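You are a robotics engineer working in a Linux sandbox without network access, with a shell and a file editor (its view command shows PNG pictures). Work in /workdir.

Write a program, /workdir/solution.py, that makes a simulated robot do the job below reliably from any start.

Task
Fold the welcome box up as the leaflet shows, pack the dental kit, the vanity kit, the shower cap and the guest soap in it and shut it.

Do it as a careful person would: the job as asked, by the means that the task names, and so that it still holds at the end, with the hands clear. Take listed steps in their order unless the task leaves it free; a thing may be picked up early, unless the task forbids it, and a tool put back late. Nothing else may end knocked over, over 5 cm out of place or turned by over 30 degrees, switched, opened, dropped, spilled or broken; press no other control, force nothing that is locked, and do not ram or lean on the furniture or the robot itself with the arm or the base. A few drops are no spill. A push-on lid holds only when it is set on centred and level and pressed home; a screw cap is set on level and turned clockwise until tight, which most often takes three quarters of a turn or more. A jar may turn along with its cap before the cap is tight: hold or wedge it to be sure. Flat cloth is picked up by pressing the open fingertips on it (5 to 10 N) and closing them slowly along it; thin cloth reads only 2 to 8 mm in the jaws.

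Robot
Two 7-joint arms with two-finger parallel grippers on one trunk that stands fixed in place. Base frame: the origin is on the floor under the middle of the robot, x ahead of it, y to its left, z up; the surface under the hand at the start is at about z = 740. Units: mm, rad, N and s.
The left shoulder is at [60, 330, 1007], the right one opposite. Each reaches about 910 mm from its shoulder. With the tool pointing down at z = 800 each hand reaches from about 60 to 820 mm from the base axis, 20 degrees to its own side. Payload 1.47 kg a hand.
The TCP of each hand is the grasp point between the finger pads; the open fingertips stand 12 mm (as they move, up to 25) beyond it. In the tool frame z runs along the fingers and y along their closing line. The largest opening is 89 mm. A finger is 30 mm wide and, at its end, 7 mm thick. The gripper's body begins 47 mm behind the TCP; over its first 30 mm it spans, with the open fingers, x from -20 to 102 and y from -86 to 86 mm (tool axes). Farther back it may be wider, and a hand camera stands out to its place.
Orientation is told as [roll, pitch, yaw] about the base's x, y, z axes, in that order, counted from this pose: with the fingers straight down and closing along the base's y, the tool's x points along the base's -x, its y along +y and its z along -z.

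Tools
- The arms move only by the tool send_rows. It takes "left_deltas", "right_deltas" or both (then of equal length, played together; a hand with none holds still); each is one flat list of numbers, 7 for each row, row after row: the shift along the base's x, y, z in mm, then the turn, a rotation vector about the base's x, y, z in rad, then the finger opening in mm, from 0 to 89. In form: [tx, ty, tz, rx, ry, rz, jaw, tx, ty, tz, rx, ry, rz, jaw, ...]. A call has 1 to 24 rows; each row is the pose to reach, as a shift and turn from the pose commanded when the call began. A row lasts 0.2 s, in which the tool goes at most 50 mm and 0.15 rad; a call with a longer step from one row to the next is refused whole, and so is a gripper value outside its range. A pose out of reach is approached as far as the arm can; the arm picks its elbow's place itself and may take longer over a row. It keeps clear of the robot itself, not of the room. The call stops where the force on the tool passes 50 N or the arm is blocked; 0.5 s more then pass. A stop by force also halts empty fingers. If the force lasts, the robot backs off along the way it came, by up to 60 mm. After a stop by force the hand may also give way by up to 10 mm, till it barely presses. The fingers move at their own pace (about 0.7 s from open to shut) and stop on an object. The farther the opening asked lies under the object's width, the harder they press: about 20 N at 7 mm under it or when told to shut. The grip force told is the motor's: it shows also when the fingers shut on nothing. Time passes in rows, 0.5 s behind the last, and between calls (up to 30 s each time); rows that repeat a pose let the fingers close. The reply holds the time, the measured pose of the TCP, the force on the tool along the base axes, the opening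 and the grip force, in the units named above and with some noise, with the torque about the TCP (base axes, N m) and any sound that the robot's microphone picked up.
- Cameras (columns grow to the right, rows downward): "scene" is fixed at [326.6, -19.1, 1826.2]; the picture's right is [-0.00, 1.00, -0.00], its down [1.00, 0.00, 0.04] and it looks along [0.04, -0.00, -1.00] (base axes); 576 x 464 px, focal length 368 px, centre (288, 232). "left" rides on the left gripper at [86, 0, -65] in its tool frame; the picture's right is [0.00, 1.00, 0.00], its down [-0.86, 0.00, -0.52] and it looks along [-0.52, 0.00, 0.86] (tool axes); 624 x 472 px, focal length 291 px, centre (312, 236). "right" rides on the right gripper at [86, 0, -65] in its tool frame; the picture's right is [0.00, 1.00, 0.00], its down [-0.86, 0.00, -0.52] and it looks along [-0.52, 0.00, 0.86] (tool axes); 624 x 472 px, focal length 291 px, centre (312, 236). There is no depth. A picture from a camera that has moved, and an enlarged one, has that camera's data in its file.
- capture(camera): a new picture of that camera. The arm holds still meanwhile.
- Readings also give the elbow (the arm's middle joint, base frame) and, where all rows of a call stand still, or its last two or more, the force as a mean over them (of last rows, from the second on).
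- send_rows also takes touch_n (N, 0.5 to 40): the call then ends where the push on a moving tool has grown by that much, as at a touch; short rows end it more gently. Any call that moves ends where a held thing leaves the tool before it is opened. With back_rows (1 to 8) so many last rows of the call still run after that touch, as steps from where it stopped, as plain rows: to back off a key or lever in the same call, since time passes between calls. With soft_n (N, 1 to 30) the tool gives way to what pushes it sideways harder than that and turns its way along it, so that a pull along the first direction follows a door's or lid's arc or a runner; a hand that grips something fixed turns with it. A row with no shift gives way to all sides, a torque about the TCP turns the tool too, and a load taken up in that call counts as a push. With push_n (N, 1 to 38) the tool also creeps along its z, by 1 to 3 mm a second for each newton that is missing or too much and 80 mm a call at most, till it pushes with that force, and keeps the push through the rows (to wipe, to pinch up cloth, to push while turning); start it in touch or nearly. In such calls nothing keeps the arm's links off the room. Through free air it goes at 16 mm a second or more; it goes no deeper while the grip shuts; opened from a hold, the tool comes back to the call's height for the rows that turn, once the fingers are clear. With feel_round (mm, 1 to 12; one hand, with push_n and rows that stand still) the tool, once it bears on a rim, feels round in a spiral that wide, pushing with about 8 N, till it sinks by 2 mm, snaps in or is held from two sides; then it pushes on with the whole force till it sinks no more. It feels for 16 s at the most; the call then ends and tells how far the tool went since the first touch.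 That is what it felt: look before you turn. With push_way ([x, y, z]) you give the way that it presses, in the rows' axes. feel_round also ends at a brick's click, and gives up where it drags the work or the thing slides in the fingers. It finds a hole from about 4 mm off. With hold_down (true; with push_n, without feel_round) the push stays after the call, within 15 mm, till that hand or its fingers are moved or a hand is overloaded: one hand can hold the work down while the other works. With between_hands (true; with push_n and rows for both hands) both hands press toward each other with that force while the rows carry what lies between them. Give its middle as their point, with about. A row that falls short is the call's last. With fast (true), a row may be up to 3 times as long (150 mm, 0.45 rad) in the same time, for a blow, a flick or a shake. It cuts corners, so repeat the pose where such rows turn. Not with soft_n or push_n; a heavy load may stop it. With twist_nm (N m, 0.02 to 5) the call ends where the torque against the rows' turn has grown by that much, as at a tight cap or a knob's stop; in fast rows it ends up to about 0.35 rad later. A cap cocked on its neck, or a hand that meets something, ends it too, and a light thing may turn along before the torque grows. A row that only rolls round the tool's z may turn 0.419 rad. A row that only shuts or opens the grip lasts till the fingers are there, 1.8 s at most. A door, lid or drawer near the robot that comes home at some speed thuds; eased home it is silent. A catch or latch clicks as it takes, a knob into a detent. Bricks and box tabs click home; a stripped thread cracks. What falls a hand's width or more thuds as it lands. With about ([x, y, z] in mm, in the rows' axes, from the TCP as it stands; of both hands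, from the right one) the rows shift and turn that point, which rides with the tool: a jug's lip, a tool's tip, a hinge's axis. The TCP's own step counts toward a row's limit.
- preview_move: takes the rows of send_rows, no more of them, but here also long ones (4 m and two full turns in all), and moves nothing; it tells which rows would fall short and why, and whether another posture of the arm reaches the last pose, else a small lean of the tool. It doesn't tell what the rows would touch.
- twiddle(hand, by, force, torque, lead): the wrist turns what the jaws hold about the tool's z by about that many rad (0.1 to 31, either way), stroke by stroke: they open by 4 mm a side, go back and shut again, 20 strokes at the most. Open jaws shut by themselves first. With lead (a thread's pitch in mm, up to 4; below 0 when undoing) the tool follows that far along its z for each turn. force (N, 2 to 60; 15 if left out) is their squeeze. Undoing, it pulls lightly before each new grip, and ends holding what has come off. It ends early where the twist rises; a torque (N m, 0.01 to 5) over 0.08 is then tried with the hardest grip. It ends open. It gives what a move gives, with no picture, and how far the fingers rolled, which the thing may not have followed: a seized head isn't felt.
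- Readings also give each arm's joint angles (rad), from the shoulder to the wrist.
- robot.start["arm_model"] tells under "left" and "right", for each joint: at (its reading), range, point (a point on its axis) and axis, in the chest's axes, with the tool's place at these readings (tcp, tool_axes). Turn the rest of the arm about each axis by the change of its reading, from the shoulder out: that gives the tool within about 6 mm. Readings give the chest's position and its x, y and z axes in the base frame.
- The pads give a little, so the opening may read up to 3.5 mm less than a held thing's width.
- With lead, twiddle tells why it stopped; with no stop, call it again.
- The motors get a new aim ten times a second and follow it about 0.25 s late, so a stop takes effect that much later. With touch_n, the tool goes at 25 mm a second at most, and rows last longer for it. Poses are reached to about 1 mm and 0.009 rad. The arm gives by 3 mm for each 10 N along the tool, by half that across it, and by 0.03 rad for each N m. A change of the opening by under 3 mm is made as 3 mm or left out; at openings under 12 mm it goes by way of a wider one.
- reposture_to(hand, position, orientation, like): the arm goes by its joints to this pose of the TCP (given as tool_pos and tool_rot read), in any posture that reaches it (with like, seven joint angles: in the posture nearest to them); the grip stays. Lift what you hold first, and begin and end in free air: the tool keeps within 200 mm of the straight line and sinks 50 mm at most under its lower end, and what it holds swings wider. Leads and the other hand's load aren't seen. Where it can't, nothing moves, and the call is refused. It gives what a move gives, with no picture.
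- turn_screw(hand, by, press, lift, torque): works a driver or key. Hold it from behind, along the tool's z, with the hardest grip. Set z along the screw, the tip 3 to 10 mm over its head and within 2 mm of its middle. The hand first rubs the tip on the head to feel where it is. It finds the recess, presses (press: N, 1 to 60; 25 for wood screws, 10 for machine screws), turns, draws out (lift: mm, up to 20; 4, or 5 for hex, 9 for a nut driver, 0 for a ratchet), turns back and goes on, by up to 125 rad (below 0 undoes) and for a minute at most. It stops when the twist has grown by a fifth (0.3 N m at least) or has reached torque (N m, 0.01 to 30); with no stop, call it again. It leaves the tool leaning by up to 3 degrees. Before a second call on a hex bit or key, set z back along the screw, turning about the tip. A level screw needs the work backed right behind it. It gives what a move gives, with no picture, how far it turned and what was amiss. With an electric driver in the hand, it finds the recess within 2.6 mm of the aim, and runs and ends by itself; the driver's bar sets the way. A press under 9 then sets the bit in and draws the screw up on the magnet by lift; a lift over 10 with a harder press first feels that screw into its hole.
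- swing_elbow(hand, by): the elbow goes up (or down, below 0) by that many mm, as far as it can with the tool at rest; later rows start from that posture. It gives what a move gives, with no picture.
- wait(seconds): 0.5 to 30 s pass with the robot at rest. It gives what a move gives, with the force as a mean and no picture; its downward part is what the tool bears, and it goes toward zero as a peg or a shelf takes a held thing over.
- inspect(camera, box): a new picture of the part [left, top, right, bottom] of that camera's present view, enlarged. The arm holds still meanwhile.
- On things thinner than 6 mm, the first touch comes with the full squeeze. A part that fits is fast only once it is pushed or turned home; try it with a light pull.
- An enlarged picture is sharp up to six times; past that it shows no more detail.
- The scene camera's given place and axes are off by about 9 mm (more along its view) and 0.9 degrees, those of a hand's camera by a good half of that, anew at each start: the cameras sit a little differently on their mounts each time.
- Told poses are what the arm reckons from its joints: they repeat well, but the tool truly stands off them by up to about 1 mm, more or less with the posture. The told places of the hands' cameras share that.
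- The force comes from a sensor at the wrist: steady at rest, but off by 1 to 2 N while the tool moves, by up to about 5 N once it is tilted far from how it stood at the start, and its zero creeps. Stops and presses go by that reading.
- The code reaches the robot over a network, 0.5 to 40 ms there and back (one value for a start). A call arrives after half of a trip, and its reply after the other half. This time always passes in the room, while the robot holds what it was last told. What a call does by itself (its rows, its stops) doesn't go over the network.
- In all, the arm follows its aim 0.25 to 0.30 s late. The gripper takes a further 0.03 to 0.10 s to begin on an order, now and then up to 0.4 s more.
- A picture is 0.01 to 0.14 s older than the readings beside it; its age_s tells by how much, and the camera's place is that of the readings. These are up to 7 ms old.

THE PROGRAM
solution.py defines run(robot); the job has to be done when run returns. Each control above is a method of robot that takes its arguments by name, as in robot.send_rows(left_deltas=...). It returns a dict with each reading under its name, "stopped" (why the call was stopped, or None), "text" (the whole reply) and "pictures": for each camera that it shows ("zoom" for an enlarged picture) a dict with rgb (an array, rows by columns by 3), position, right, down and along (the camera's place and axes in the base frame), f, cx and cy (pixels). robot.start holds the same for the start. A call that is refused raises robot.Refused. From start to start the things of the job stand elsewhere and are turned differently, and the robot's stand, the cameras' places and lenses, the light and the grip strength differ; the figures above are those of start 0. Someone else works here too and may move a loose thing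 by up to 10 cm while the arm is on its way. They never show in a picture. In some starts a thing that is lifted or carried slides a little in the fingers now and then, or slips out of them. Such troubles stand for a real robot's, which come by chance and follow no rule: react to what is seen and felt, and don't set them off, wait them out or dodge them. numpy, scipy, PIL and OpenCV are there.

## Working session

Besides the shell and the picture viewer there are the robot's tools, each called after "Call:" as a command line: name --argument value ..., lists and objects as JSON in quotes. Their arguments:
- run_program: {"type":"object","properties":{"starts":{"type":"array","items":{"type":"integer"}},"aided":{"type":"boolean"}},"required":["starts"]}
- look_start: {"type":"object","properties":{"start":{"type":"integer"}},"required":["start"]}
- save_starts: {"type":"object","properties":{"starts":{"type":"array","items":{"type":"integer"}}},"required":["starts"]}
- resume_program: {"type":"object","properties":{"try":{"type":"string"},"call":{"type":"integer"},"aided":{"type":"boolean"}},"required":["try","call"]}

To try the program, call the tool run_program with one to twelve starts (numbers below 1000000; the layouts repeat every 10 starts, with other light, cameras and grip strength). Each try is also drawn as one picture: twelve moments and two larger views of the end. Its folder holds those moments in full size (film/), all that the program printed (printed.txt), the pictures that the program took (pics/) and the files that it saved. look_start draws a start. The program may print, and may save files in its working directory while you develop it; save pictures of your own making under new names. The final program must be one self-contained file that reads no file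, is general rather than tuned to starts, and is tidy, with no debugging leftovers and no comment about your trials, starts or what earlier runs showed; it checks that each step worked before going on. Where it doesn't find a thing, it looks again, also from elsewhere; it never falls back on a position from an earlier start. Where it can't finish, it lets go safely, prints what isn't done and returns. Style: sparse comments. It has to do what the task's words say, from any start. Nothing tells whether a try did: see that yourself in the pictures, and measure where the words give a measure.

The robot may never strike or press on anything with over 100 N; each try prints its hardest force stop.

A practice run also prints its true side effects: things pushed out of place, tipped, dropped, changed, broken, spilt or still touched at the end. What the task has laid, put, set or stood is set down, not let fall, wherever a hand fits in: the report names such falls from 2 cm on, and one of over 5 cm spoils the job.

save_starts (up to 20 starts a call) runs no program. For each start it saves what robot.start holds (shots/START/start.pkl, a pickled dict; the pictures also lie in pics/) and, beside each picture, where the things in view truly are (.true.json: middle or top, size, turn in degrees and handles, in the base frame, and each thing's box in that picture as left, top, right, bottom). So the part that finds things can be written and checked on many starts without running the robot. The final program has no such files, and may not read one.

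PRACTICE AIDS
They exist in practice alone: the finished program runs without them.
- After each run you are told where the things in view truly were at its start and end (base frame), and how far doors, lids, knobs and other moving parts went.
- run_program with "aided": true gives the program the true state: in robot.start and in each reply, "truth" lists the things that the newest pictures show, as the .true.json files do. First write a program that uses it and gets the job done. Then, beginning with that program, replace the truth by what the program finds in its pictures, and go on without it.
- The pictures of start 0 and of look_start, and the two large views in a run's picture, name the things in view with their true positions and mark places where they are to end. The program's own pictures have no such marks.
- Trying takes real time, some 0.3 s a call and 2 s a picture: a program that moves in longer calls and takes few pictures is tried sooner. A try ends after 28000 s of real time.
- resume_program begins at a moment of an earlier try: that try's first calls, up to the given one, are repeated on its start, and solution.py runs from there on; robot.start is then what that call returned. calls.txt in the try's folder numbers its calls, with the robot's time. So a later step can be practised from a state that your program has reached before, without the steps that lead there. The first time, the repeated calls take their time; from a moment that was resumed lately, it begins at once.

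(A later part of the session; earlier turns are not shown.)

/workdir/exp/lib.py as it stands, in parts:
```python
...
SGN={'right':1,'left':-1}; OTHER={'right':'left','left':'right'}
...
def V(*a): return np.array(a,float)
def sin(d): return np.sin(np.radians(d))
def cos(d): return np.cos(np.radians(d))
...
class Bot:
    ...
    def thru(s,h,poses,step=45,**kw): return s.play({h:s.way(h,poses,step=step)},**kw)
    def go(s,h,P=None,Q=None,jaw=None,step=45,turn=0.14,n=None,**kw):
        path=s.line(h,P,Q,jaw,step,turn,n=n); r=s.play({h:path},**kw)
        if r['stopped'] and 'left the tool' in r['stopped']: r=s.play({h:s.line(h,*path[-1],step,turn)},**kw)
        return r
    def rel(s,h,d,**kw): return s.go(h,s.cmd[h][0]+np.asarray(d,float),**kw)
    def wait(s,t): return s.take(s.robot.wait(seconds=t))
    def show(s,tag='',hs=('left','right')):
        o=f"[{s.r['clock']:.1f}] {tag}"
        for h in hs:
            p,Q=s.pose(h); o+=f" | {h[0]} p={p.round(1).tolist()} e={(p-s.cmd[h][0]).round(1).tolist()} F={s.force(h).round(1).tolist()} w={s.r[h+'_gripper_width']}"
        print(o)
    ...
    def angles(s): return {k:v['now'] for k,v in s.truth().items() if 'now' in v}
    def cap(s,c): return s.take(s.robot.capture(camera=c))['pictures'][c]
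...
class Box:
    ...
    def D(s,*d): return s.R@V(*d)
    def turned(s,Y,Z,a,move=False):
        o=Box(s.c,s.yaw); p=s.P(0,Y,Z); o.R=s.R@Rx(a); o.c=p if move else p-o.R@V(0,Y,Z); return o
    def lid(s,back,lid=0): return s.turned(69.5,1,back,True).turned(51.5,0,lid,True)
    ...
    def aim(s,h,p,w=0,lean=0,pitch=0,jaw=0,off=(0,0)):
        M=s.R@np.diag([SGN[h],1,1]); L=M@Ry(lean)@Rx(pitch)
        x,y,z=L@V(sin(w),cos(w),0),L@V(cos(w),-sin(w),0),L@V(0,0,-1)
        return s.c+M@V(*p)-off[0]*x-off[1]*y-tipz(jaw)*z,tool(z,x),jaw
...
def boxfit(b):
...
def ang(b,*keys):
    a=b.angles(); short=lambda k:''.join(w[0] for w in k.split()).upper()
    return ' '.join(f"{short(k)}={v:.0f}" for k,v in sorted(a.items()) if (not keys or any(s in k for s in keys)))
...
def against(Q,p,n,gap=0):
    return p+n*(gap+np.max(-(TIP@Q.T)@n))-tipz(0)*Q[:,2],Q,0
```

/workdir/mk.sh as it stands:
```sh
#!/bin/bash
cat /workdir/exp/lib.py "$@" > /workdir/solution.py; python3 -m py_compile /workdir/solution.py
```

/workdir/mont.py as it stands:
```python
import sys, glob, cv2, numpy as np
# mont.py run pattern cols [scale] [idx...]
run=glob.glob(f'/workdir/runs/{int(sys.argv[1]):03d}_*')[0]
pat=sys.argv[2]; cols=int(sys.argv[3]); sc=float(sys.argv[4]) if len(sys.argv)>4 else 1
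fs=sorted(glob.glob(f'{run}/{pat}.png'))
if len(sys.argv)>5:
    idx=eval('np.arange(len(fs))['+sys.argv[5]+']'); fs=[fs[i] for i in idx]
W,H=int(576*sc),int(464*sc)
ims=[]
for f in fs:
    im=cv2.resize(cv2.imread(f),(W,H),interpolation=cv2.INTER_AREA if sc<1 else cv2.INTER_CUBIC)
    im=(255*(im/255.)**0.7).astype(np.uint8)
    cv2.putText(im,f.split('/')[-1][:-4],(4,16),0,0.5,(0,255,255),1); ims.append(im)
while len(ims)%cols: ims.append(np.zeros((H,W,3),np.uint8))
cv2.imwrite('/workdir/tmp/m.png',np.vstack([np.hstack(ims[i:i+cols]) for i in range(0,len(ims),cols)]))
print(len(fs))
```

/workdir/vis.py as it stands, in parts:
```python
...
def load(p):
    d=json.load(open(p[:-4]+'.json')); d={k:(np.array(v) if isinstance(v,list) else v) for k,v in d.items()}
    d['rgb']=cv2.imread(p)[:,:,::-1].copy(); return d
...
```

Call:
resume_program --try "028_start1" --call 140 --aided true

```text
start 1: the program ran to its end; ended at 319 s after 58 calls; force stops 0; side effects: amenity flap is still touched; picture: runs/033_start1/film.png
truly, at the start (base frame, mm): welcome box middle [532.0, -36.0, 741.0], turned -99.0 degrees; dental kit middle [653.0, -293.0, 749.0], turned -50.0 degrees; welcome box inside top [533.0, -37.0, 742.0], turned -99.0 degrees; vanity kit middle [532.0, -319.0, 749.0], turned 63.0 degrees; shower cap middle [671.0, 208.0, 749.0], turned -153.0 degrees; guest soap middle [515.0, 182.0, 749.0], turned 1.0 degrees; welcome box right front ear middle [418.0, -142.0, 741.0], turned to -0.0 degrees (shut 90.0, open 0.0); welcome box right side middle [514.0, -157.0, 741.0], turned to 0.0 degrees (shut 90.0, open 0.0); welcome box right back ear middle [608.0, -171.0, 741.0], turned to 0.0 degrees (shut 90.0, open 0.0); welcome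 box left front ear middle [455.0, 99.0, 741.0], turned to -0.0 degrees (shut 90.0, open 0.0); welcome box front wall middle [438.0, -22.0, 741.0], turned to -0.0 degrees (shut 90.0, open 0.0); welcome box wall top middle [410.0, -18.0, 741.0], turned to -0.0 degrees (shut 90.0, open 0.0); welcome box inner wall middle [382.0, -13.0, 741.0], turned to -0.0 degrees (shut 90.0, open 0.0); welcome box left side middle [551.0, 84.0, 741.0], turned to 0.0 degrees (shut 90.0, open 0.0); welcome box back wall middle [627.0, -51.0, 741.0], turned to -0.0 degrees (shut 90.0, open 0.0); welcome box right lid wing middle [704.0, -177.0, 741.0], turned to 0.0 degrees (shut 90.0, open 0.0)
truly, at the end (base frame, mm): welcome box middle [493.0, -93.0, 741.0], turned -77.0 degrees; dental kit middle [653.0, -293.0, 749.0], turned -50.0 degrees; vanity kit middle [532.0, -319.0, 749.0], turned 63.0 degrees; shower cap middle [692.0, 226.0, 749.0], turned -141.0 degrees; guest soap middle [517.0, 203.0, 749.0], turned 4.0 degrees; welcome box lid flap middle [420.0, -110.0, 831.0], turned to 20.1 degrees (shut 90.0, open 0.0); welcome box wall top middle [428.0, -109.0, 793.0], turned to 86.9 degrees (shut 90.0, open 0.0); welcome box right lid wing middle [515.0, -183.0, 795.0], turned to 89.7 degrees (shut 90.0, open 0.0); welcome box front wall middle [426.0, -109.0, 767.0], turned to 89.5 degrees (shut 90.0, open 0.0); welcome box inner wall middle [431.0, -108.0, 768.0], turned to 92.3 degrees (shut 90.0, open 0.0); welcome box right side middle [516.0, -187.0, 767.0], turned to 89.1 degrees (shut 90.0, open 0.0); welcome box lid middle [503.0, -91.0, 813.0], turned to 76.1 degrees (shut 90.0, open 0.0); welcome box left side middle [471.0, 1.0, 767.0], turned to 89.1 degrees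 (shut 90.0, open 0.0); welcome box left front ear middle [412.0, -43.0, 767.0], turned to 89.6 degrees (shut 90.0, open 0.0); welcome box left back ear middle [543.0, -11.0, 767.0], turned to 89.4 degrees (shut 90.0, open 0.0); welcome box right back ear middle [575.0, -144.0, 767.0], turned to 89.4 degrees (shut 90.0, open 0.0)
truly, parts that move: welcome box right front ear turns from 90 (shut) to 0 (open) degrees: -0 at the start, -0 to -0 on the way, -0 at the end; welcome box right side turns from 90 (shut) to 0 (open) degrees: 0 at the start, 0 to 89.2 on the way, 89.1 at the end; welcome box right back ear turns from 90 (shut) to 0 (open) degrees: 0 at the start, 0 to 90 on the way, 89.4 at the end; welcome box left front ear turns from 90 (shut) to 0 (open) degrees: -0 at the start, -0 to 89.7 on the way, 89.6 at the end; welcome box front wall turns from 90 (shut) to 0 (open) degrees: -0 at the start, -0 to 90.1 on the way, 89.5 at the end; welcome box wall top turns from 90 (shut) to 0 (open) degrees: -0 at the start, -0 to 86.9 on the way, 86.9 at the end; welcome box inner wall turns from 90 (shut) to 0 (open) degrees: -0 at the start, -0 to 98.1 on the way, 92.3 at the end; welcome box left side turns from 90 (shut) to 0 (open) degrees: 0 at the start, 0 to 91 on the way, 89.1 at the end
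843.6] e=[-0.8, 0.3, 4.6] F=[-4.8, -0.9, 9.8] w=54.5
Box(490.3,-16.3,-91.3)
[273.7] 160 BW=86 L=71 LF=82 RLW=90 | l p=[581.2, -5.5, 789.8] e=[3.1, -0.1, 0.5] F=[5.3, -0.9, -1.9] w=0.0 | r p=[438.9, -87.3, 836.2] e=[-1.6, 0.7, 4.4] F=[-5.9, -0.9, 10.1] w=54.7
Box(490.7,-16.3,-91.1)
[274.7] 164 BW=86 L=77 LF=72 RLW=90 | l p=[582.8, -5.0, 789.3] e=[4.7, 0.4, 0.0] F=[8.0, -1.1, -3.4] w=0.0 | r p=[437.5, -87.8, 832.4] e=[-2.4, 0.4, 4.8] F=[-8.7, -1.3, 10.6] w=58.1
Box(490.0,-16.8,-90.5)
[276.9] rolled BW=88 L=88 LF=2 RLW=90 | l p=[590.1, 2.0, 792.1] e=[12.0, 7.4, 2.8] F=[16.6, 5.3, -2.2] w=0.0 | r p=[427.2, -88.8, 820.9] e=[-6.0, -2.3, -0.2] F=[-16.3, -6.7, 3.4] w=50.9
STOP stopped in row 3 (right hand): the held thing left the tool; the commanded pose is now the measured one
[280.1] r off BW=86 L=76 LF=20 RLW=90 | l p=[579.2, -6.1, 789.6] e=[1.1, -0.7, 0.3] F=[-0.1, 0.1, 0.1] w=0.0 | r p=[429.9, -186.2, 846.3] e=[-0.5, 0.2, 0.2] F=[-0.1, -0.7, 0.8] w=46.8
[282.9] on lid BW=87 L=79 LF=20 RLW=90 | l p=[464.5, 1.7, 839.2] e=[0.8, -0.4, 0.2] F=[-0.3, -0.1, 0.4] w=0.0 | r p=[430.3, -186.4, 846.0] e=[-0.1, 0.0, -0.1] F=[-0.1, -1.1, 0.5] w=46.8
[284.0] 60 BW=88 L=88 LF=20 RLW=90 | l p=[463.9, 1.7, 823.7] e=[0.2, -0.4, -0.3] F=[-0.4, 0.4, 0.6] w=0.0 | r p=[430.3, -186.4, 846.0] e=[-0.1, 0.0, -0.1] F=[-0.1, -1.2, 0.5] w=46.8
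[285.0] 55 BW=88 L=90 LF=18 RLW=90 | l p=[464.5, 1.6, 820.7] e=[0.8, -0.5, 1.7] F=[-1.0, 0.7, 3.4] w=0.0 | r p=[430.3, -186.4, 846.0] e=[-0.1, 0.0, -0.1] F=[-0.1, -1.1, 0.4] w=46.8
[286.1] 51 BW=88 L=91 LF=7 RLW=90 | l p=[464.9, 1.2, 819.3] e=[1.2, -0.9, 4.3] F=[-2.4, 1.8, 7.3] w=0.0 | r p=[430.2, -186.3, 846.0] e=[-0.2, 0.1, -0.1] F=[-0.1, -1.1, 0.4] w=46.8
[293.2] 15 BW=87 L=84 LF=20 RLW=90 | l p=[464.6, 2.1, 829.7] e=[0.9, 0.0, -0.3] F=[-0.2, 0.4, 0.3] w=0.0 | r p=[430.3, -186.4, 846.0] e=[-0.1, 0.0, -0.1] F=[-0.1, -1.1, 0.7] w=46.8
[298.2] off L=76 LF=20 RLW=90 | l p=[464.7, 2.3, 909.9] e=[1.0, 0.2, -0.1] F=[-0.1, 0.1, 0.0] w=0.0 | r p=[430.3, -186.4, 846.0] e=[-0.1, 0.0, -0.1] F=[-0.1, -1.0, 0.8] w=46.8
{'lid flap': 20.1, 'wall top': 86.8, 'right lid wing': 89.7, 'front wall': 89.5, 'inner wall': 92.3, 'right side': 89.1, 'lid': 76.1, 'left side': 89.1, 'left front ear': 89.6, 'left back ear': 89.4, 'right back ear': 89.4}
{'lid flap': 20.1, 'wall top': 86.9, 'right lid wing': 89.7, 'front wall': 89.5, 'inner wall': 92.3, 'right side': 89.1, 'lid': 76.1, 'left side': 89.1, 'left front ear': 89.6, 'left back ear': 89.4, 'right back ear': 89.4}
```

```bash
cd /workdir; head -22 runs/033_start1/printed.txt | cut -c1-250; python3 mont.py 33 'pics/*right' 5 0.62 ':10'; awk '$1>140' runs/033_start1/calls.txt | head -40 | tr '\n' ';'
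```

```text
[235.5] flap BW=81 L=9 LF=44 RLW=91 | l p=[566.3, 75.3, 871.8] e=[0.1, -0.3, 0.1] F=[-0.5, -0.1, 0.2] w=7.2 | r p=[519.8, -300.5, 1000.4] e=[-0.2, -0.5, 0.4] F=[-0.2, -0.3, 0.1] w=0.0
[241.0] free BW=37 LLW=104 L=0 LF=44 RLW=91 | l p=[647.2, 163.5, 847.8] e=[0.4, 0.0, -0.5] F=[-0.5, 0.1, 0.2] w=60.0 | r p=[519.8, -300.1, 1000.4] e=[-0.2, -0.1, 0.4] F=[0.1, -0.4, 0.1] w=0.0
Box(493.3,-13.0,-91.6)
[248.6] held BW=36 LLW=104 | l p=[428.0, 50.7, 792.2] e=[0.4, -0.5, 0.1] F=[-0.2, 0.0, 0.2] w=6.7 | r p=[519.9, -300.3, 1000.1] e=[-0.1, -0.3, 0.1] F=[-0.3, -0.2, -0.2] w=0.0
Box(493.2,-13.4,-91.9)
[253.1] under BW=36 L=-0 LF=44 RLW=91 | l p=[427.8, 50.6, 792.2] e=[0.2, -0.6, 0.1] F=[-0.3, -0.1, 0.3] w=6.7 | r p=[729.7, -88.1, 843.2] e=[0.4, -0.8, 0.5] F=[-0.1, -1.3, 0.6] w=79.7
[256.1] up LLW=104 L=-3 LF=50 RLW=91 | l p=[427.3, 50.4, 792.3] e=[-0.3, -0.8, 0.2] F=[-2.0, -0.6, 0.9] w=6.7 | r p=[556.5, -86.9, 933.6] e=[0.6, 0.8, 4.0] F=[2.2, 1.0, 7.2] w=64.3
Box(491.7,-14.0,-92.5)
[258.5] 27 LLW=103 L=19 LF=63 RLW=91 | l p=[427.0, 50.0, 792.1] e=[-0.6, -1.2, 0.0] F=[-2.1, -2.1, 0.9] w=6.7 | r p=[500.1, -85.8, 918.0] e=[1.3, 2.5, 9.1] F=[0.7, 2.1, 15.8] w=61.2
Box(491.8,-14.1,-91.8)
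[262.4] let go BW=90 L=19 LF=63 RLW=91 | l p=[378.2, 150.5, 882.3] e=[0.3, -0.4, -0.3] F=[-0.2, 0.0, -0.1] w=24.5 | r p=[499.7, -87.1, 918.1] e=[0.9, 1.2, 9.2] F=[0.7, -0.7, 15.6] w=61.2
Box(489.6,-16.0,-90.9)
[265.1] 62 BW=85 L=68 LF=57 RLW=90 | l p=[378.7, 150.0, 882.3] e=[0.8, -0.9, -0.3] F=[-0.1, 0.0, 0.0] w=24.5 | r p=[442.1, -85.7, 855.7] e=[-1.1, 1.0, 3.3] F=[-0.9, 0.8, 7.1] w=62.4
Box(490.0,-16.3,-91.2)
[268.1] stop BW=85 L=66 LF=56 RLW=90 | l p=[580.9, -6.7, 790.8] e=[2.8, -1.3, 1.5] F=[4.1, -1.5, 0.0] w=0.0 | r p=[440.8, -85.9, 855.9] e=[-2.4, 0.8, 3.5] F=[-4.3, -1.3, 9.3] w=62.9
Box(489.7,-16.3,-91.1)
[271.1] 154 BW=85 L=67 LF=69 RLW=90 | l p=[580.9, -5.6, 789.8] e=[2.8, -0.2, 0.5] F=[4.3, -0.6, -1.4] w=0.0 | r p=[440.7, -86.7, 850.0] e=[-1.7, 0.6, 4.6] F=[-4.9, -0.6, 9.2] w=58.8
Box(490.3,-16.3,-91.3)
[272.6] 156 BW=85 L=67 LF=83 RLW=90 | l p=[580.9, -5.6, 789.9] e=[2.8, -0.2, 0.6] F=[4.1, -0.4, -1.2] w=0.0 | r p=[441.8, -87.6, 843.6] e=[-0.8, 0.3, 4.6] F=[-4.8, -0.9, 9.8] w=54.5
Box(490.3,-16.3,-91.3)
[273.7] 160 BW=86 L=71 LF=82 RLW=90 | l p=[581.2, -5.5, 789.8] e=[3.1, -0.1, 0.5] F=[5.3, -0.9, -1.9] w=0.0 | r p=[438.9, -87.3, 836.2] e=[-1.6, 0.7, 4.4] F=[-5.9, -0.9, 10.1] w=54.7
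Box(490.7,-16.3,-91.1)
10
141 231.8 s capture;142 233.6 s send_rows;143 235.5 s send_rows;144 235.5 s capture;145 238.1 s send_rows;146 239.7 s send_rows;147 241.0 s send_rows;148 241.1 s capture;149 246.5 s send_rows;150 247.5 s send_rows;151 248.6 s send_rows;152 248.7 s capture;153 253.1 s send_rows;154 253.1 s capture;155 256.1 s send_rows;156 256.2 s capture;157 258.5 s send_rows;158 258.5 s capture;159 259.5 s send_rows;160 261.1 s send_rows;161 262.4 s send_rows;162 262.5 s capture;163 262.5 s capture;164 265.1 s send_rows;165 265.1 s capture;166 268.1 s send_rows;167 268.1 s capture;168 271.1 s send_rows;169 271.1 s capture;170 272.6 s send_rows;171 272.7 s capture;172 273.7 s send_rows;173 273.7 s capture;174 274.7 s send_rows;175 274.8 s capture;176 276.9 s send_rows;177 276.9 s capture;178 277.9 s send_rows;179 279.3 s send_rows;180 280.1 s send_rows;
```

View /workdir/tmp/m.png

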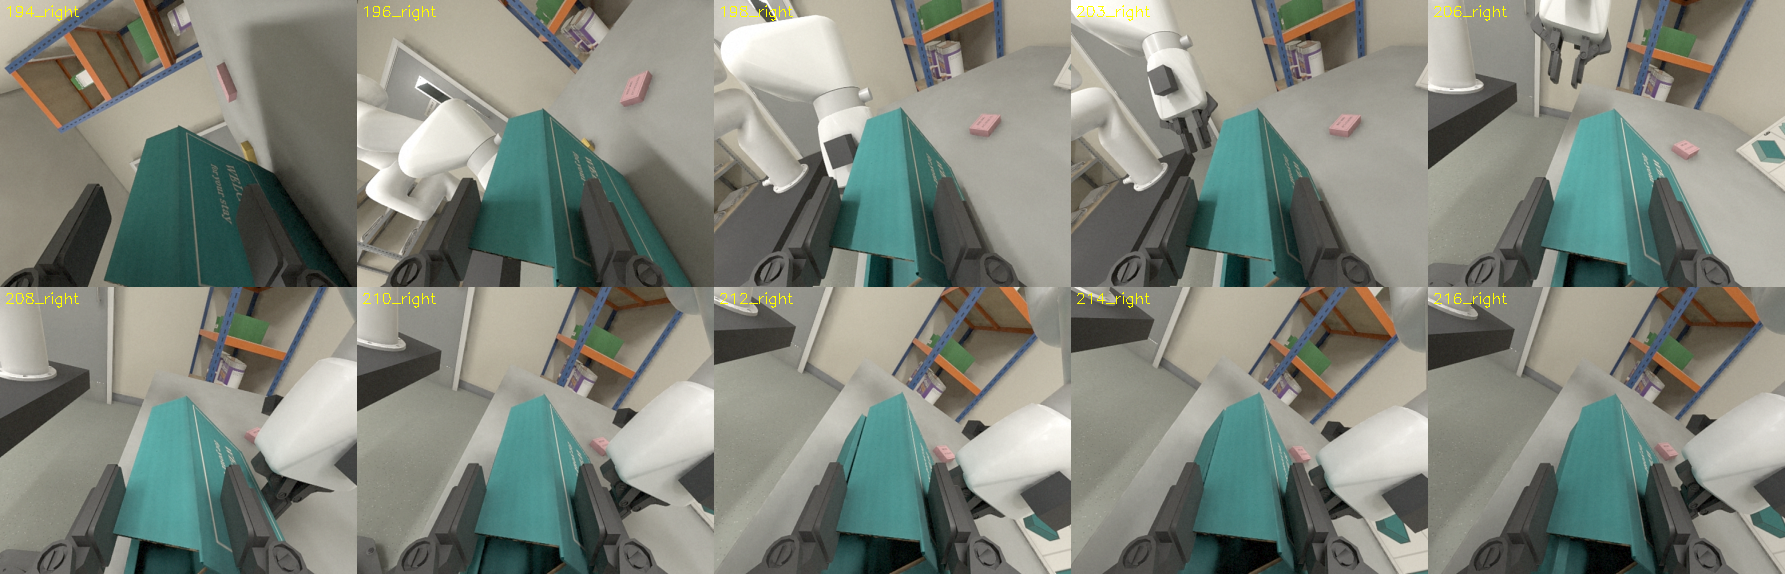

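```bash
cd /workdir; grep -l -i "heard\|click" runs/*/printed.txt; grep -h -i "heard\|click" runs/*/printed.txt | sort | uniq -c; grep -n "'hear'" runs/02[56]_start1/solution.py; python3 - <<'E'
import json,glob
seen={}
for f in glob.glob('shots/*/pics/*.true.json'):
    d=json.load(open(f))
    for x in (d if isinstance(d,list) else d.get('things',d)):
        seen.setdefault(x['name'],set()).update(x.keys())
for k,v in seen.items(): print(k,sorted(v))
E
python3 - <<'E'
import pickle
s=pickle.load(open('/workdir/shots/1/start.pkl','rb')); print(s.keys()); print(s['text'][:1500])
E
```

```text
runs/031_start1/printed.txt
      1 NOTE heard thud
      1 TEXT heard: thud
runs/025_start1/solution.py:43:            if 'reach' in k or 'sound' in k or 'hear' in k: print('NOTE',k,r[k])
runs/026_start1/solution.py:43:            if 'reach' in k or 'sound' in k or 'hear' in k: print('NOTE',k,r[k])
welcome box ['box', 'centre', 'foot_top_z', 'name', 'size', 'tilt', 'yaw']
dental kit ['box', 'centre', 'foot_top_z', 'name', 'size', 'tilt', 'yaw']
welcome box inside ['name', 'size', 'top', 'yaw']
vanity kit ['box', 'centre', 'foot_top_z', 'name', 'size', 'tilt', 'yaw']
shower cap ['box', 'centre', 'foot_top_z', 'name', 'size', 'tilt', 'yaw']
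guest soap ['box', 'centre', 'foot_top_z', 'name', 'size', 'tilt', 'yaw']
welcome box left front ear ['axis', 'box', 'centre', 'handles', 'moves', 'name', 'now', 'pivot', 'shut_open']
welcome box left side ['axis', 'box', 'centre', 'moves', 'name', 'now', 'pivot', 'shut_open']
welcome box right side ['axis', 'box', 'centre', 'moves', 'name', 'now', 'pivot', 'shut_open']
welcome box right front ear ['axis', 'box', 'centre', 'handles', 'moves', 'name', 'now', 'pivot', 'shut_open']
welcome box left back ear ['axis', 'box', 'centre', 'handles', 'moves', 'name', 'now', 'pivot', 'shut_open']
welcome box right back ear ['axis', 'box', 'centre', 'handles', 'moves', 'name', 'now', 'pivot', 'shut_open']
welcome box front wall ['axis', 'box', 'centre', 'moves', 'name', 'now', 'pivot', 'shut_open']
welcome box wall top ['axis', 'box', 'centre', 'moves', 'name', 'now', 'pivot', 'shut_open']
welcome box inner wall ['axis', 'box', 'centre', 'handles', 'moves', 'name', 'now', 'pivot', 'shut_open']
welcome box back wall ['axis', 'box', 'centre', 'moves', 'name', 'now', 'pivot', 'shut_open']
welcome box lid flap ['axis', 'box', 'centre', 'handles', 'moves', 'name', 'now', 'pivot', 'shut_open']
welcome box right lid wing ['axis', 'box', 'centre', 'handles', 'moves', 'name', 'now', 'pivot', 'shut_open']
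welcome box lid ['axis', 'box', 'centre', 'moves', 'name', 'now', 'pivot', 'shut_open']
welcome box left lid wing ['axis', 'box', 'centre', 'handles', 'moves', 'name', 'now', 'pivot', 'shut_open']
dict_keys(['stopped', 'text', 'clock', 'left_tool_pos', 'left_tool_rot', 'left_contact_force', 'left_torque', 'left_gripper_width', 'left_gripper_force', 'left_joint angles', 'left_elbow', 'right_tool_pos', 'right_tool_rot', 'right_contact_force', 'right_torque', 'right_gripper_width', 'right_gripper_force', 'right_joint angles', 'right_elbow', 'chest position', 'chest axes', 'pictures', 'arm_model'])
clock: 0.0
left_tool_pos: [426.4, 180.1, 1063.8]
left_tool_rot: [0.0, 0.0, 0.002]
left_contact_force: [0.0, 0.0, 0.0]
left_torque: [0.0, 0.0, 0.0]
left_gripper_width: 88.8
left_gripper_force: 0.1
left_joint angles: [0.681, -0.293, -0.251, 2.054, -0.073, 1.372, -2.686]
left_elbow: [40.1, 362.9, 1301.8]
right_tool_pos: [445.3, -228.3, 1006.4]
right_tool_rot: [0.0, -0.002, 0.0]
right_contact_force: [0.0, 0.0, 0.0]
right_torque: [0.0, 0.0, 0.0]
right_gripper_width: 88.8
right_gripper_force: 0.1
right_joint angles: [1.607, -0.691, -1.063, 2.162, -0.602, 1.398, -2.361]
right_elbow: [112.1, -495.0, 1248.8]
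chest position: [0.1, 0.1, 1006.9]
chest axes: [[1.0, 0.0004, 0.0], [-0.0004, 1.0, 0.0], [0.0, 0.0, 1.0]]
```

```bash
cd /workdir; cat > exp/e14.py <<'E'
def wing(L,h,a,u=15,jaw=0,s=80): return L.aim(h,(92.5+u*cos(a),s,u*sin(a)),lean=90-a,jaw=jaw)
def flap_push(L,h,a,r=32,gap=0,X=0):
    s=132+r*cos(a)+(1+gap)*sin(a); n=r*sin(a)-(1+gap)*cos(a)
    n-=np.interp(a,[0,29,80,100,151,180],[12,7,7,-7,-7,-12])
    return L.aim(h,(X,s,n),w=90,pitch=-90)
def chain(B,a): return B.lid(min(a,90),max(a-90,0))
def vee(B,h,a,flap=92,X=52,r=26,gap=0):
    d=V(28+r*cos(flap)+sin(flap),1+r*sin(flap)-cos(flap)); jaw=np.linalg.norm(d)
    return chain(B,a).turned(104,-1-gap,-np.degrees(np.arctan2(*d)),True).aim(h,(X,15,jaw/2),lean=90,jaw=jaw)
def under(B,h,a,X=52):
    L=chain(B,a); return against(B.aim(h,(0,0,0),lean=90)[1],L.P(SGN[h]*X,112,-1),L.D(0,0,-1))
def run(robot):
    b=Bot(robot); b.cap('scene'); l,r='left','right'
    def A(t=''):
        b.show(t+' '+ang(b,'lid','flap','back wall'))
    B=Box((497.6,-8),-89.8); L=B.lid(90); b.jaw[l]=b.jaw[r]=0
    b.thru(r,[flap_push(L,r,a,X=50) for a in (100,112)])
    b.thru(r,[flap_push(L,r,90,X=50),flap_push(L,r,70,gap=40,X=50)]); b.go(r,V(520,-300,1000)); b.cap('scene'); A('flap')
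    b.thru(l,[wing(B.lid(a),l,0,-34,0) for a in (80,70,60,50,42)])
    L=B.lid(42); O=lambda X,j:L.aim(l,(X,80,j/2-4),lean=90,jaw=j)
    b.thru(l,[O(58,j) for j in (15,25,35,45,60)]); b.go(l,*O(150,60)); b.cap('scene'); A('free')
    B=boxfit(b); print(B)
    F=lambda d,j:B.aim(l,(52+d*sin(25),-67.5-(j>0)*8,30+d*cos(25)),w=90,lean=25,jaw=j)
    b.thru(l,[(V(480,260,930),b.cmd[l][1],32),F(70,32),F(0,32)]); b.go(l,F(0,0)[0],jaw=0,n=3); b.cap('scene'); A('held'); print(boxfit(b))
    P,Q,j=under(B,r,30)
    b.thru(r,[(P+B.D(110,0,60),Q,j),(P+B.D(90,0,0),Q,j),(P,Q,j)]); b.cap(r); A('under')
    b.thru(r,[under(B,r,a) for a in (40,50,60,70,80)]); b.cap(r); A('up')
    b.thru(r,[vee(B,r,82,10),vee(B,r,86,25),vee(B,r,90,40)]); b.cap(r); A('open')
    b.thru(r,[vee(B,r,a,f) for a,f in ((98,55),(106,65),(112,72),(117,78))]); b.cap(r); A('27'); print(boxfit(b))
    b.go(l,*F(0,25),n=2); b.go(l,*F(45,25)); b.go(l,*B.aim(l,(150,-120,120),w=90,lean=25,jaw=25)); b.cap(r); b.cap('scene'); A('let go'); print(boxfit(b))
    b.thru(r,[vee(B,r,a,78) for a in (127,137,145,152)]); b.cap(r); A('62'); print(boxfit(b))
    K=lambda X,Y,Z:B.aim(l,(X,Y+12,Z),w=90,pitch=-5)
    b.thru(l,[K(160,90,120),K(10,90,100),K(10,85,25),K(10,70.5,25)]); b.cap(r); A('stop'); print(boxfit(b))
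    for a,f,rr in ((154,92,26),(156,110,26),(160,112,26),(164,112,22)):
        b.go(r,*vee(B,r,a,f,r=rr),n=2); b.cap(r); A(f'{a}'); print(boxfit(b))
    b.thru(r,[vee(B,r,165,80,r=22),vee(B,r,166,50,r=22),vee(B,r,168,30,r=22)]); b.cap(r); A('rolled')
    b.rel(r,[0,0,25],n=2); b.rel(r,B.D(100,0,0)); b.cap(r); A('r off')
    T=lambda Z,Y=-30:B.aim(l,(10,Y,Z),w=90,lean=10)
    b.thru(l,[K(10,85,25),K(10,85,110),T(110),T(75)]); b.cap(r); A('on lid')
    for Z in (60,55,50):
        b.go(l,*T(Z),n=2); b.cap(r); A(f'{Z}')
    b.wait(5)
    b.rel(l,[0,0,15],n=5); b.cap(r); A('15')
    b.rel(l,[0,0,80],n=4); b.wait(3); b.cap(r); b.cap('scene'); A('off'); print(b.angles())
    b.wait(20); b.cap('scene'); print(b.angles())
E
./mk.sh exp/prim.py exp/e14.py
```

```text
(no output)
```

Call:
resume_program --try "028_start1" --call 140 --aided true

```text
start 1: the program ran to its end; ended at 315 s after 60 calls; force stops 0; side effects: none; picture: runs/034_start1/film.png
truly, at the start (base frame, mm): welcome box middle [532.0, -36.0, 741.0], turned -99.0 degrees; dental kit middle [653.0, -293.0, 749.0], turned -50.0 degrees; welcome box inside top [533.0, -37.0, 742.0], turned -99.0 degrees; vanity kit middle [532.0, -319.0, 749.0], turned 63.0 degrees; shower cap middle [671.0, 208.0, 749.0], turned -153.0 degrees; guest soap middle [515.0, 182.0, 749.0], turned 1.0 degrees; welcome box right front ear middle [418.0, -142.0, 741.0], turned to -0.0 degrees (shut 90.0, open 0.0); welcome box right side middle [514.0, -157.0, 741.0], turned to 0.0 degrees (shut 90.0, open 0.0); welcome box right back ear middle [608.0, -171.0, 741.0], turned to 0.0 degrees (shut 90.0, open 0.0); welcome box left front ear middle [455.0, 99.0, 741.0], turned to -0.0 degrees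 (shut 90.0, open 0.0); welcome box front wall middle [438.0, -22.0, 741.0], turned to -0.0 degrees (shut 90.0, open 0.0); welcome box wall top middle [410.0, -18.0, 741.0], turned to -0.0 degrees (shut 90.0, open 0.0); welcome box inner wall middle [382.0, -13.0, 741.0], turned to -0.0 degrees (shut 90.0, open 0.0); welcome box left side middle [551.0, 84.0, 741.0], turned to 0.0 degrees (shut 90.0, open 0.0); welcome box back wall middle [627.0, -51.0, 741.0], turned to -0.0 degrees (shut 90.0, open 0.0); welcome box right lid wing middle [704.0, -177.0, 741.0], turned to 0.0 degrees (shut 90.0, open 0.0)
truly, at the end (base frame, mm): welcome box middle [491.0, -12.0, 741.0], turned -89.0 degrees; dental kit middle [653.0, -293.0, 749.0], turned -50.0 degrees; welcome box inside top [492.0, -12.0, 742.0], turned -89.0 degrees; vanity kit middle [532.0, -319.0, 749.0], turned 63.0 degrees; shower cap middle [692.0, 226.0, 749.0], turned -141.0 degrees; guest soap middle [517.0, 203.0, 749.0], turned 4.0 degrees; welcome box lid middle [497.0, -12.0, 790.0], turned to 94.8 degrees (shut 90.0, open 0.0); welcome box wall top middle [424.0, -14.0, 793.0], turned to 83.9 degrees (shut 90.0, open 0.0); welcome box right side middle [493.0, -108.0, 767.0], turned to 89.6 degrees (shut 90.0, open 0.0); welcome box right lid wing middle [496.0, -104.0, 770.0], turned to 90.8 degrees (shut 90.0, open 0.0); welcome box inner wall middle [426.0, -14.0, 768.0], turned to 95.3 degrees (shut 90.0, open 0.0); welcome box lid flap middle [430.0, -14.0, 765.0], turned to 85.0 degrees (shut 90.0, open 0.0); welcome box front wall middle [421.0, -14.0, 767.0], turned to 89.5 degrees (shut 90.0, open 0.0); welcome box left lid wing middle [492.0, 76.0, 770.0], turned to 102.8 degrees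 (shut 90.0, open 0.0); welcome box left side middle [489.0, 84.0, 767.0], turned to 89.6 degrees (shut 90.0, open 0.0); welcome box back wall middle [562.0, -11.0, 767.0], turned to 87.8 degrees (shut 90.0, open 0.0)
truly, parts that move: welcome box right front ear turns from 90 (shut) to 0 (open) degrees: -0 at the start, -0 to 89.6 on the way, 89.6 at the end; welcome box right side turns from 90 (shut) to 0 (open) degrees: 0 at the start, 0 to 89.6 on the way, 89.6 at the end; welcome box right back ear turns from 90 (shut) to 0 (open) degrees: 0 at the start, 0 to 90 on the way, 89.9 at the end; welcome box left front ear turns from 90 (shut) to 0 (open) degrees: -0 at the start, -0 to -0 on the way, -0 at the end; welcome box front wall turns from 90 (shut) to 0 (open) degrees: -0 at the start, -0 to 90 on the way, 89.5 at the end; welcome box wall top turns from 90 (shut) to 0 (open) degrees: -0 at the start, -0 to 83.9 on the way, 83.9 at the end; welcome box inner wall turns from 90 (shut) to 0 (open) degrees: -0 at the start, -0 to 97 on the way, 95.3 at the end; welcome box left side turns from 90 (shut) to 0 (open) degrees: 0 at the start, 0 to 89.6 on the way, 89.6 at the end
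p=[581.2, -3.0, 789.2] e=[1.1, 0.4, -0.1] F=[1.7, 1.2, -0.5] w=0.0 | r p=[446.5, -87.0, 841.1] e=[-0.0, -0.8, -0.1] F=[-1.9, -2.0, 1.1] w=32.9
Box(493.4,-12.5,-87.9)
[272.2] 160 BW=87 LLW=103 L=77 LF=100 RLW=91 | l p=[581.0, -3.2, 789.3] e=[0.9, 0.2, 0.0] F=[2.0, 1.0, -0.8] w=0.0 | r p=[443.5, -86.8, 832.9] e=[-0.2, -0.6, 0.0] F=[-2.4, -2.0, 1.4] w=32.9
Box(493.4,-12.8,-87.9)
[273.2] 164 BW=87 LLW=103 L=79 LF=98 RLW=91 | l p=[580.8, -3.4, 789.3] e=[0.7, 0.0, 0.0] F=[1.7, 0.9, -0.5] w=0.0 | r p=[441.9, -86.9, 827.0] e=[-0.4, -0.6, -0.4] F=[-2.0, -2.2, 1.2] w=30.0
Box(493.4,-12.8,-87.9)
[274.9] rolled BW=87 LLW=103 L=82 LF=94 RLW=91 | l p=[580.5, -3.7, 789.1] e=[0.4, -0.3, -0.2] F=[-0.1, -0.1, 0.0] w=0.0 | r p=[436.4, -83.9, 829.4] e=[0.0, 0.3, -0.2] F=[-0.4, -0.8, 0.9] w=49.2
[277.1] r off BW=87 LLW=103 L=82 LF=94 RLW=91 | l p=[580.5, -3.7, 789.2] e=[0.4, -0.3, -0.1] F=[-0.1, 0.0, 0.0] w=0.0 | r p=[433.7, -184.9, 855.3] e=[0.2, -0.7, 0.7] F=[0.0, -0.9, 0.2] w=49.2
[279.1] on lid BW=87 LLW=103 L=83 LF=94 RLW=91 | l p=[466.0, 3.5, 839.7] e=[0.3, -0.6, 0.7] F=[-0.2, -0.1, -0.1] w=0.0 | r p=[433.7, -184.2, 855.1] e=[0.2, -0.0, 0.5] F=[0.1, -0.9, 0.7] w=49.2
[280.2] 60 BW=88 LLW=103 L=91 LF=89 RLW=91 | l p=[466.3, 3.9, 823.8] e=[0.6, -0.2, -0.2] F=[-0.2, 0.0, 0.3] w=0.0 | r p=[433.8, -184.5, 855.0] e=[0.3, -0.3, 0.4] F=[0.0, -1.0, 0.5] w=49.2
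[281.2] 55 BW=88 LLW=103 L=93 LF=87 RLW=91 | l p=[466.7, 3.8, 819.4] e=[1.0, -0.3, 0.4] F=[-0.4, 0.1, 1.1] w=0.0 | r p=[433.8, -184.5, 855.0] e=[0.3, -0.3, 0.4] F=[0.0, -1.1, 0.8] w=49.2
[282.2] 50 BW=88 LLW=103 L=95 LF=85 RLW=91 | l p=[466.6, 3.7, 815.8] e=[0.9, -0.4, 1.8] F=[-1.0, 0.6, 3.7] w=0.0 | r p=[433.7, -184.5, 855.0] e=[0.2, -0.3, 0.4] F=[0.0, -0.9, 0.6] w=49.2
[289.4] 15 BW=88 LLW=103 L=95 LF=85 RLW=91 | l p=[466.3, 4.0, 829.5] e=[0.6, -0.1, 0.5] F=[-0.2, 0.1, 0.0] w=0.0 | r p=[433.8, -184.5, 855.0] e=[0.3, -0.3, 0.4] F=[0.1, -0.9, 0.8] w=49.2
[294.4] off BW=88 LLW=103 L=95 LF=85 RLW=91 | l p=[466.0, 4.0, 909.1] e=[0.3, -0.1, 0.1] F=[-0.3, 0.0, 0.0] w=0.0 | r p=[433.8, -184.5, 855.0] e=[0.3, -0.3, 0.4] F=[0.0, -0.8, 0.9] w=49.2
{'lid': 94.8, 'wall top': 83.9, 'right side': 89.6, 'right lid wing': 90.8, 'inner wall': 95.3, 'lid flap': 85.0, 'front wall': 89.5, 'left lid wing': 102.8, 'left side': 89.6, 'back wall': 87.8}
{'lid': 94.8, 'wall top': 83.9, 'right side': 89.6, 'right lid wing': 90.8, 'inner wall': 95.3, 'lid flap': 85.0, 'front wall': 89.5, 'left lid wing': 102.8, 'left side': 89.6, 'back wall': 87.8}
```

```bash
cd /workdir
head -14 runs/034_start1/printed.txt | cut -c1-230; python3 mont.py 34 'pics/*right' 5 0.6 '1::1'
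```

```text
[236.0] flap BW=80 LLW=172 L=9 LF=54 RLW=91 | l p=[566.3, 75.2, 871.8] e=[0.1, -0.4, 0.1] F=[-0.5, 0.0, 0.3] w=7.2 | r p=[519.6, -300.2, 999.2] e=[-0.4, -0.2, -0.8] F=[-0.3, -0.4, -0.1] w=0.0
[241.4] free BW=37 LLW=104 L=0 LF=54 RLW=91 | l p=[647.2, 162.9, 848.3] e=[0.4, -0.6, -0.0] F=[-0.5, -0.5, 0.3] w=60.0 | r p=[519.7, -300.2, 999.1] e=[-0.3, -0.2, -0.9] F=[0.0, -0.2, 0.0] w=0.0
Box(495.3,-11.0,-91.6)
[249.0] held BW=37 LLW=104 | l p=[429.8, 53.1, 791.9] e=[0.2, -0.1, -0.2] F=[-0.5, 0.1, 0.3] w=6.7 | r p=[519.6, -300.1, 999.1] e=[-0.4, -0.1, -0.9] F=[-0.3, -0.1, 0.2] w=0.0
Box(494.8,-11.8,-91.9)
[253.9] under BW=37 L=-0 LF=54 RLW=91 | l p=[429.6, 52.8, 792.0] e=[0.0, -0.4, -0.1] F=[-0.3, 0.0, 0.3] w=6.7 | r p=[714.1, -94.0, 806.7] e=[0.6, -0.4, 0.3] F=[0.1, -1.8, 0.8] w=0.0
[255.5] up BW=77 L=4 LF=54 RLW=91 | l p=[429.9, 52.9, 791.8] e=[0.3, -0.3, -0.3] F=[-0.6, 0.2, 0.0] w=6.7 | r p=[607.8, -90.6, 898.0] e=[-0.7, 0.0, -0.9] F=[-0.1, -1.3, 0.4] w=0.0
[257.1] open BW=86 LLW=103 L=5 LF=54 RLW=91 | l p=[429.8, 52.9, 791.9] e=[0.2, -0.3, -0.2] F=[-0.6, 0.0, -0.2] w=6.7 | r p=[569.4, -87.7, 926.1] e=[0.1, -0.1, 0.4] F=[0.4, -1.3, 0.4] w=52.8
[259.9] 27 LLW=104 L=26 LF=81 RLW=91 | l p=[429.7, 53.0, 791.7] e=[0.1, -0.2, -0.4] F=[-1.6, 0.4, -0.1] w=6.7 | r p=[503.8, -87.0, 908.7] e=[0.5, -0.1, 0.2] F=[1.4, -1.3, 3.2] w=42.5
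Box(494.6,-12.1,-92.0)
[262.9] let go BW=90 LLW=103 L=26 LF=81 RLW=91 | l p=[380.0, 153.0, 882.3] e=[0.1, 0.1, -0.3] F=[-0.3, -0.2, 0.0] w=24.5 | r p=[503.6, -86.6, 908.1] e=[0.3, 0.3, -0.4] F=[-0.2, -1.6, 1.6] w=42.5
Box(494.2,-12.0,-91.7)
[265.8] 62 BW=90 LLW=103 L=63 LF=71 RLW=91 | l p=[380.4, 152.5, 882.4] e=[0.5, -0.4, -0.2] F=[-0.2, 0.0, 0.0] w=24.5 | r p=[448.1, -85.6, 853.4] e=[0.6, -0.3, -0.1] F=[-0.1, -0.6, 1.2] w=42.0
Box(498.8,-11.8,-91.2)
18
```

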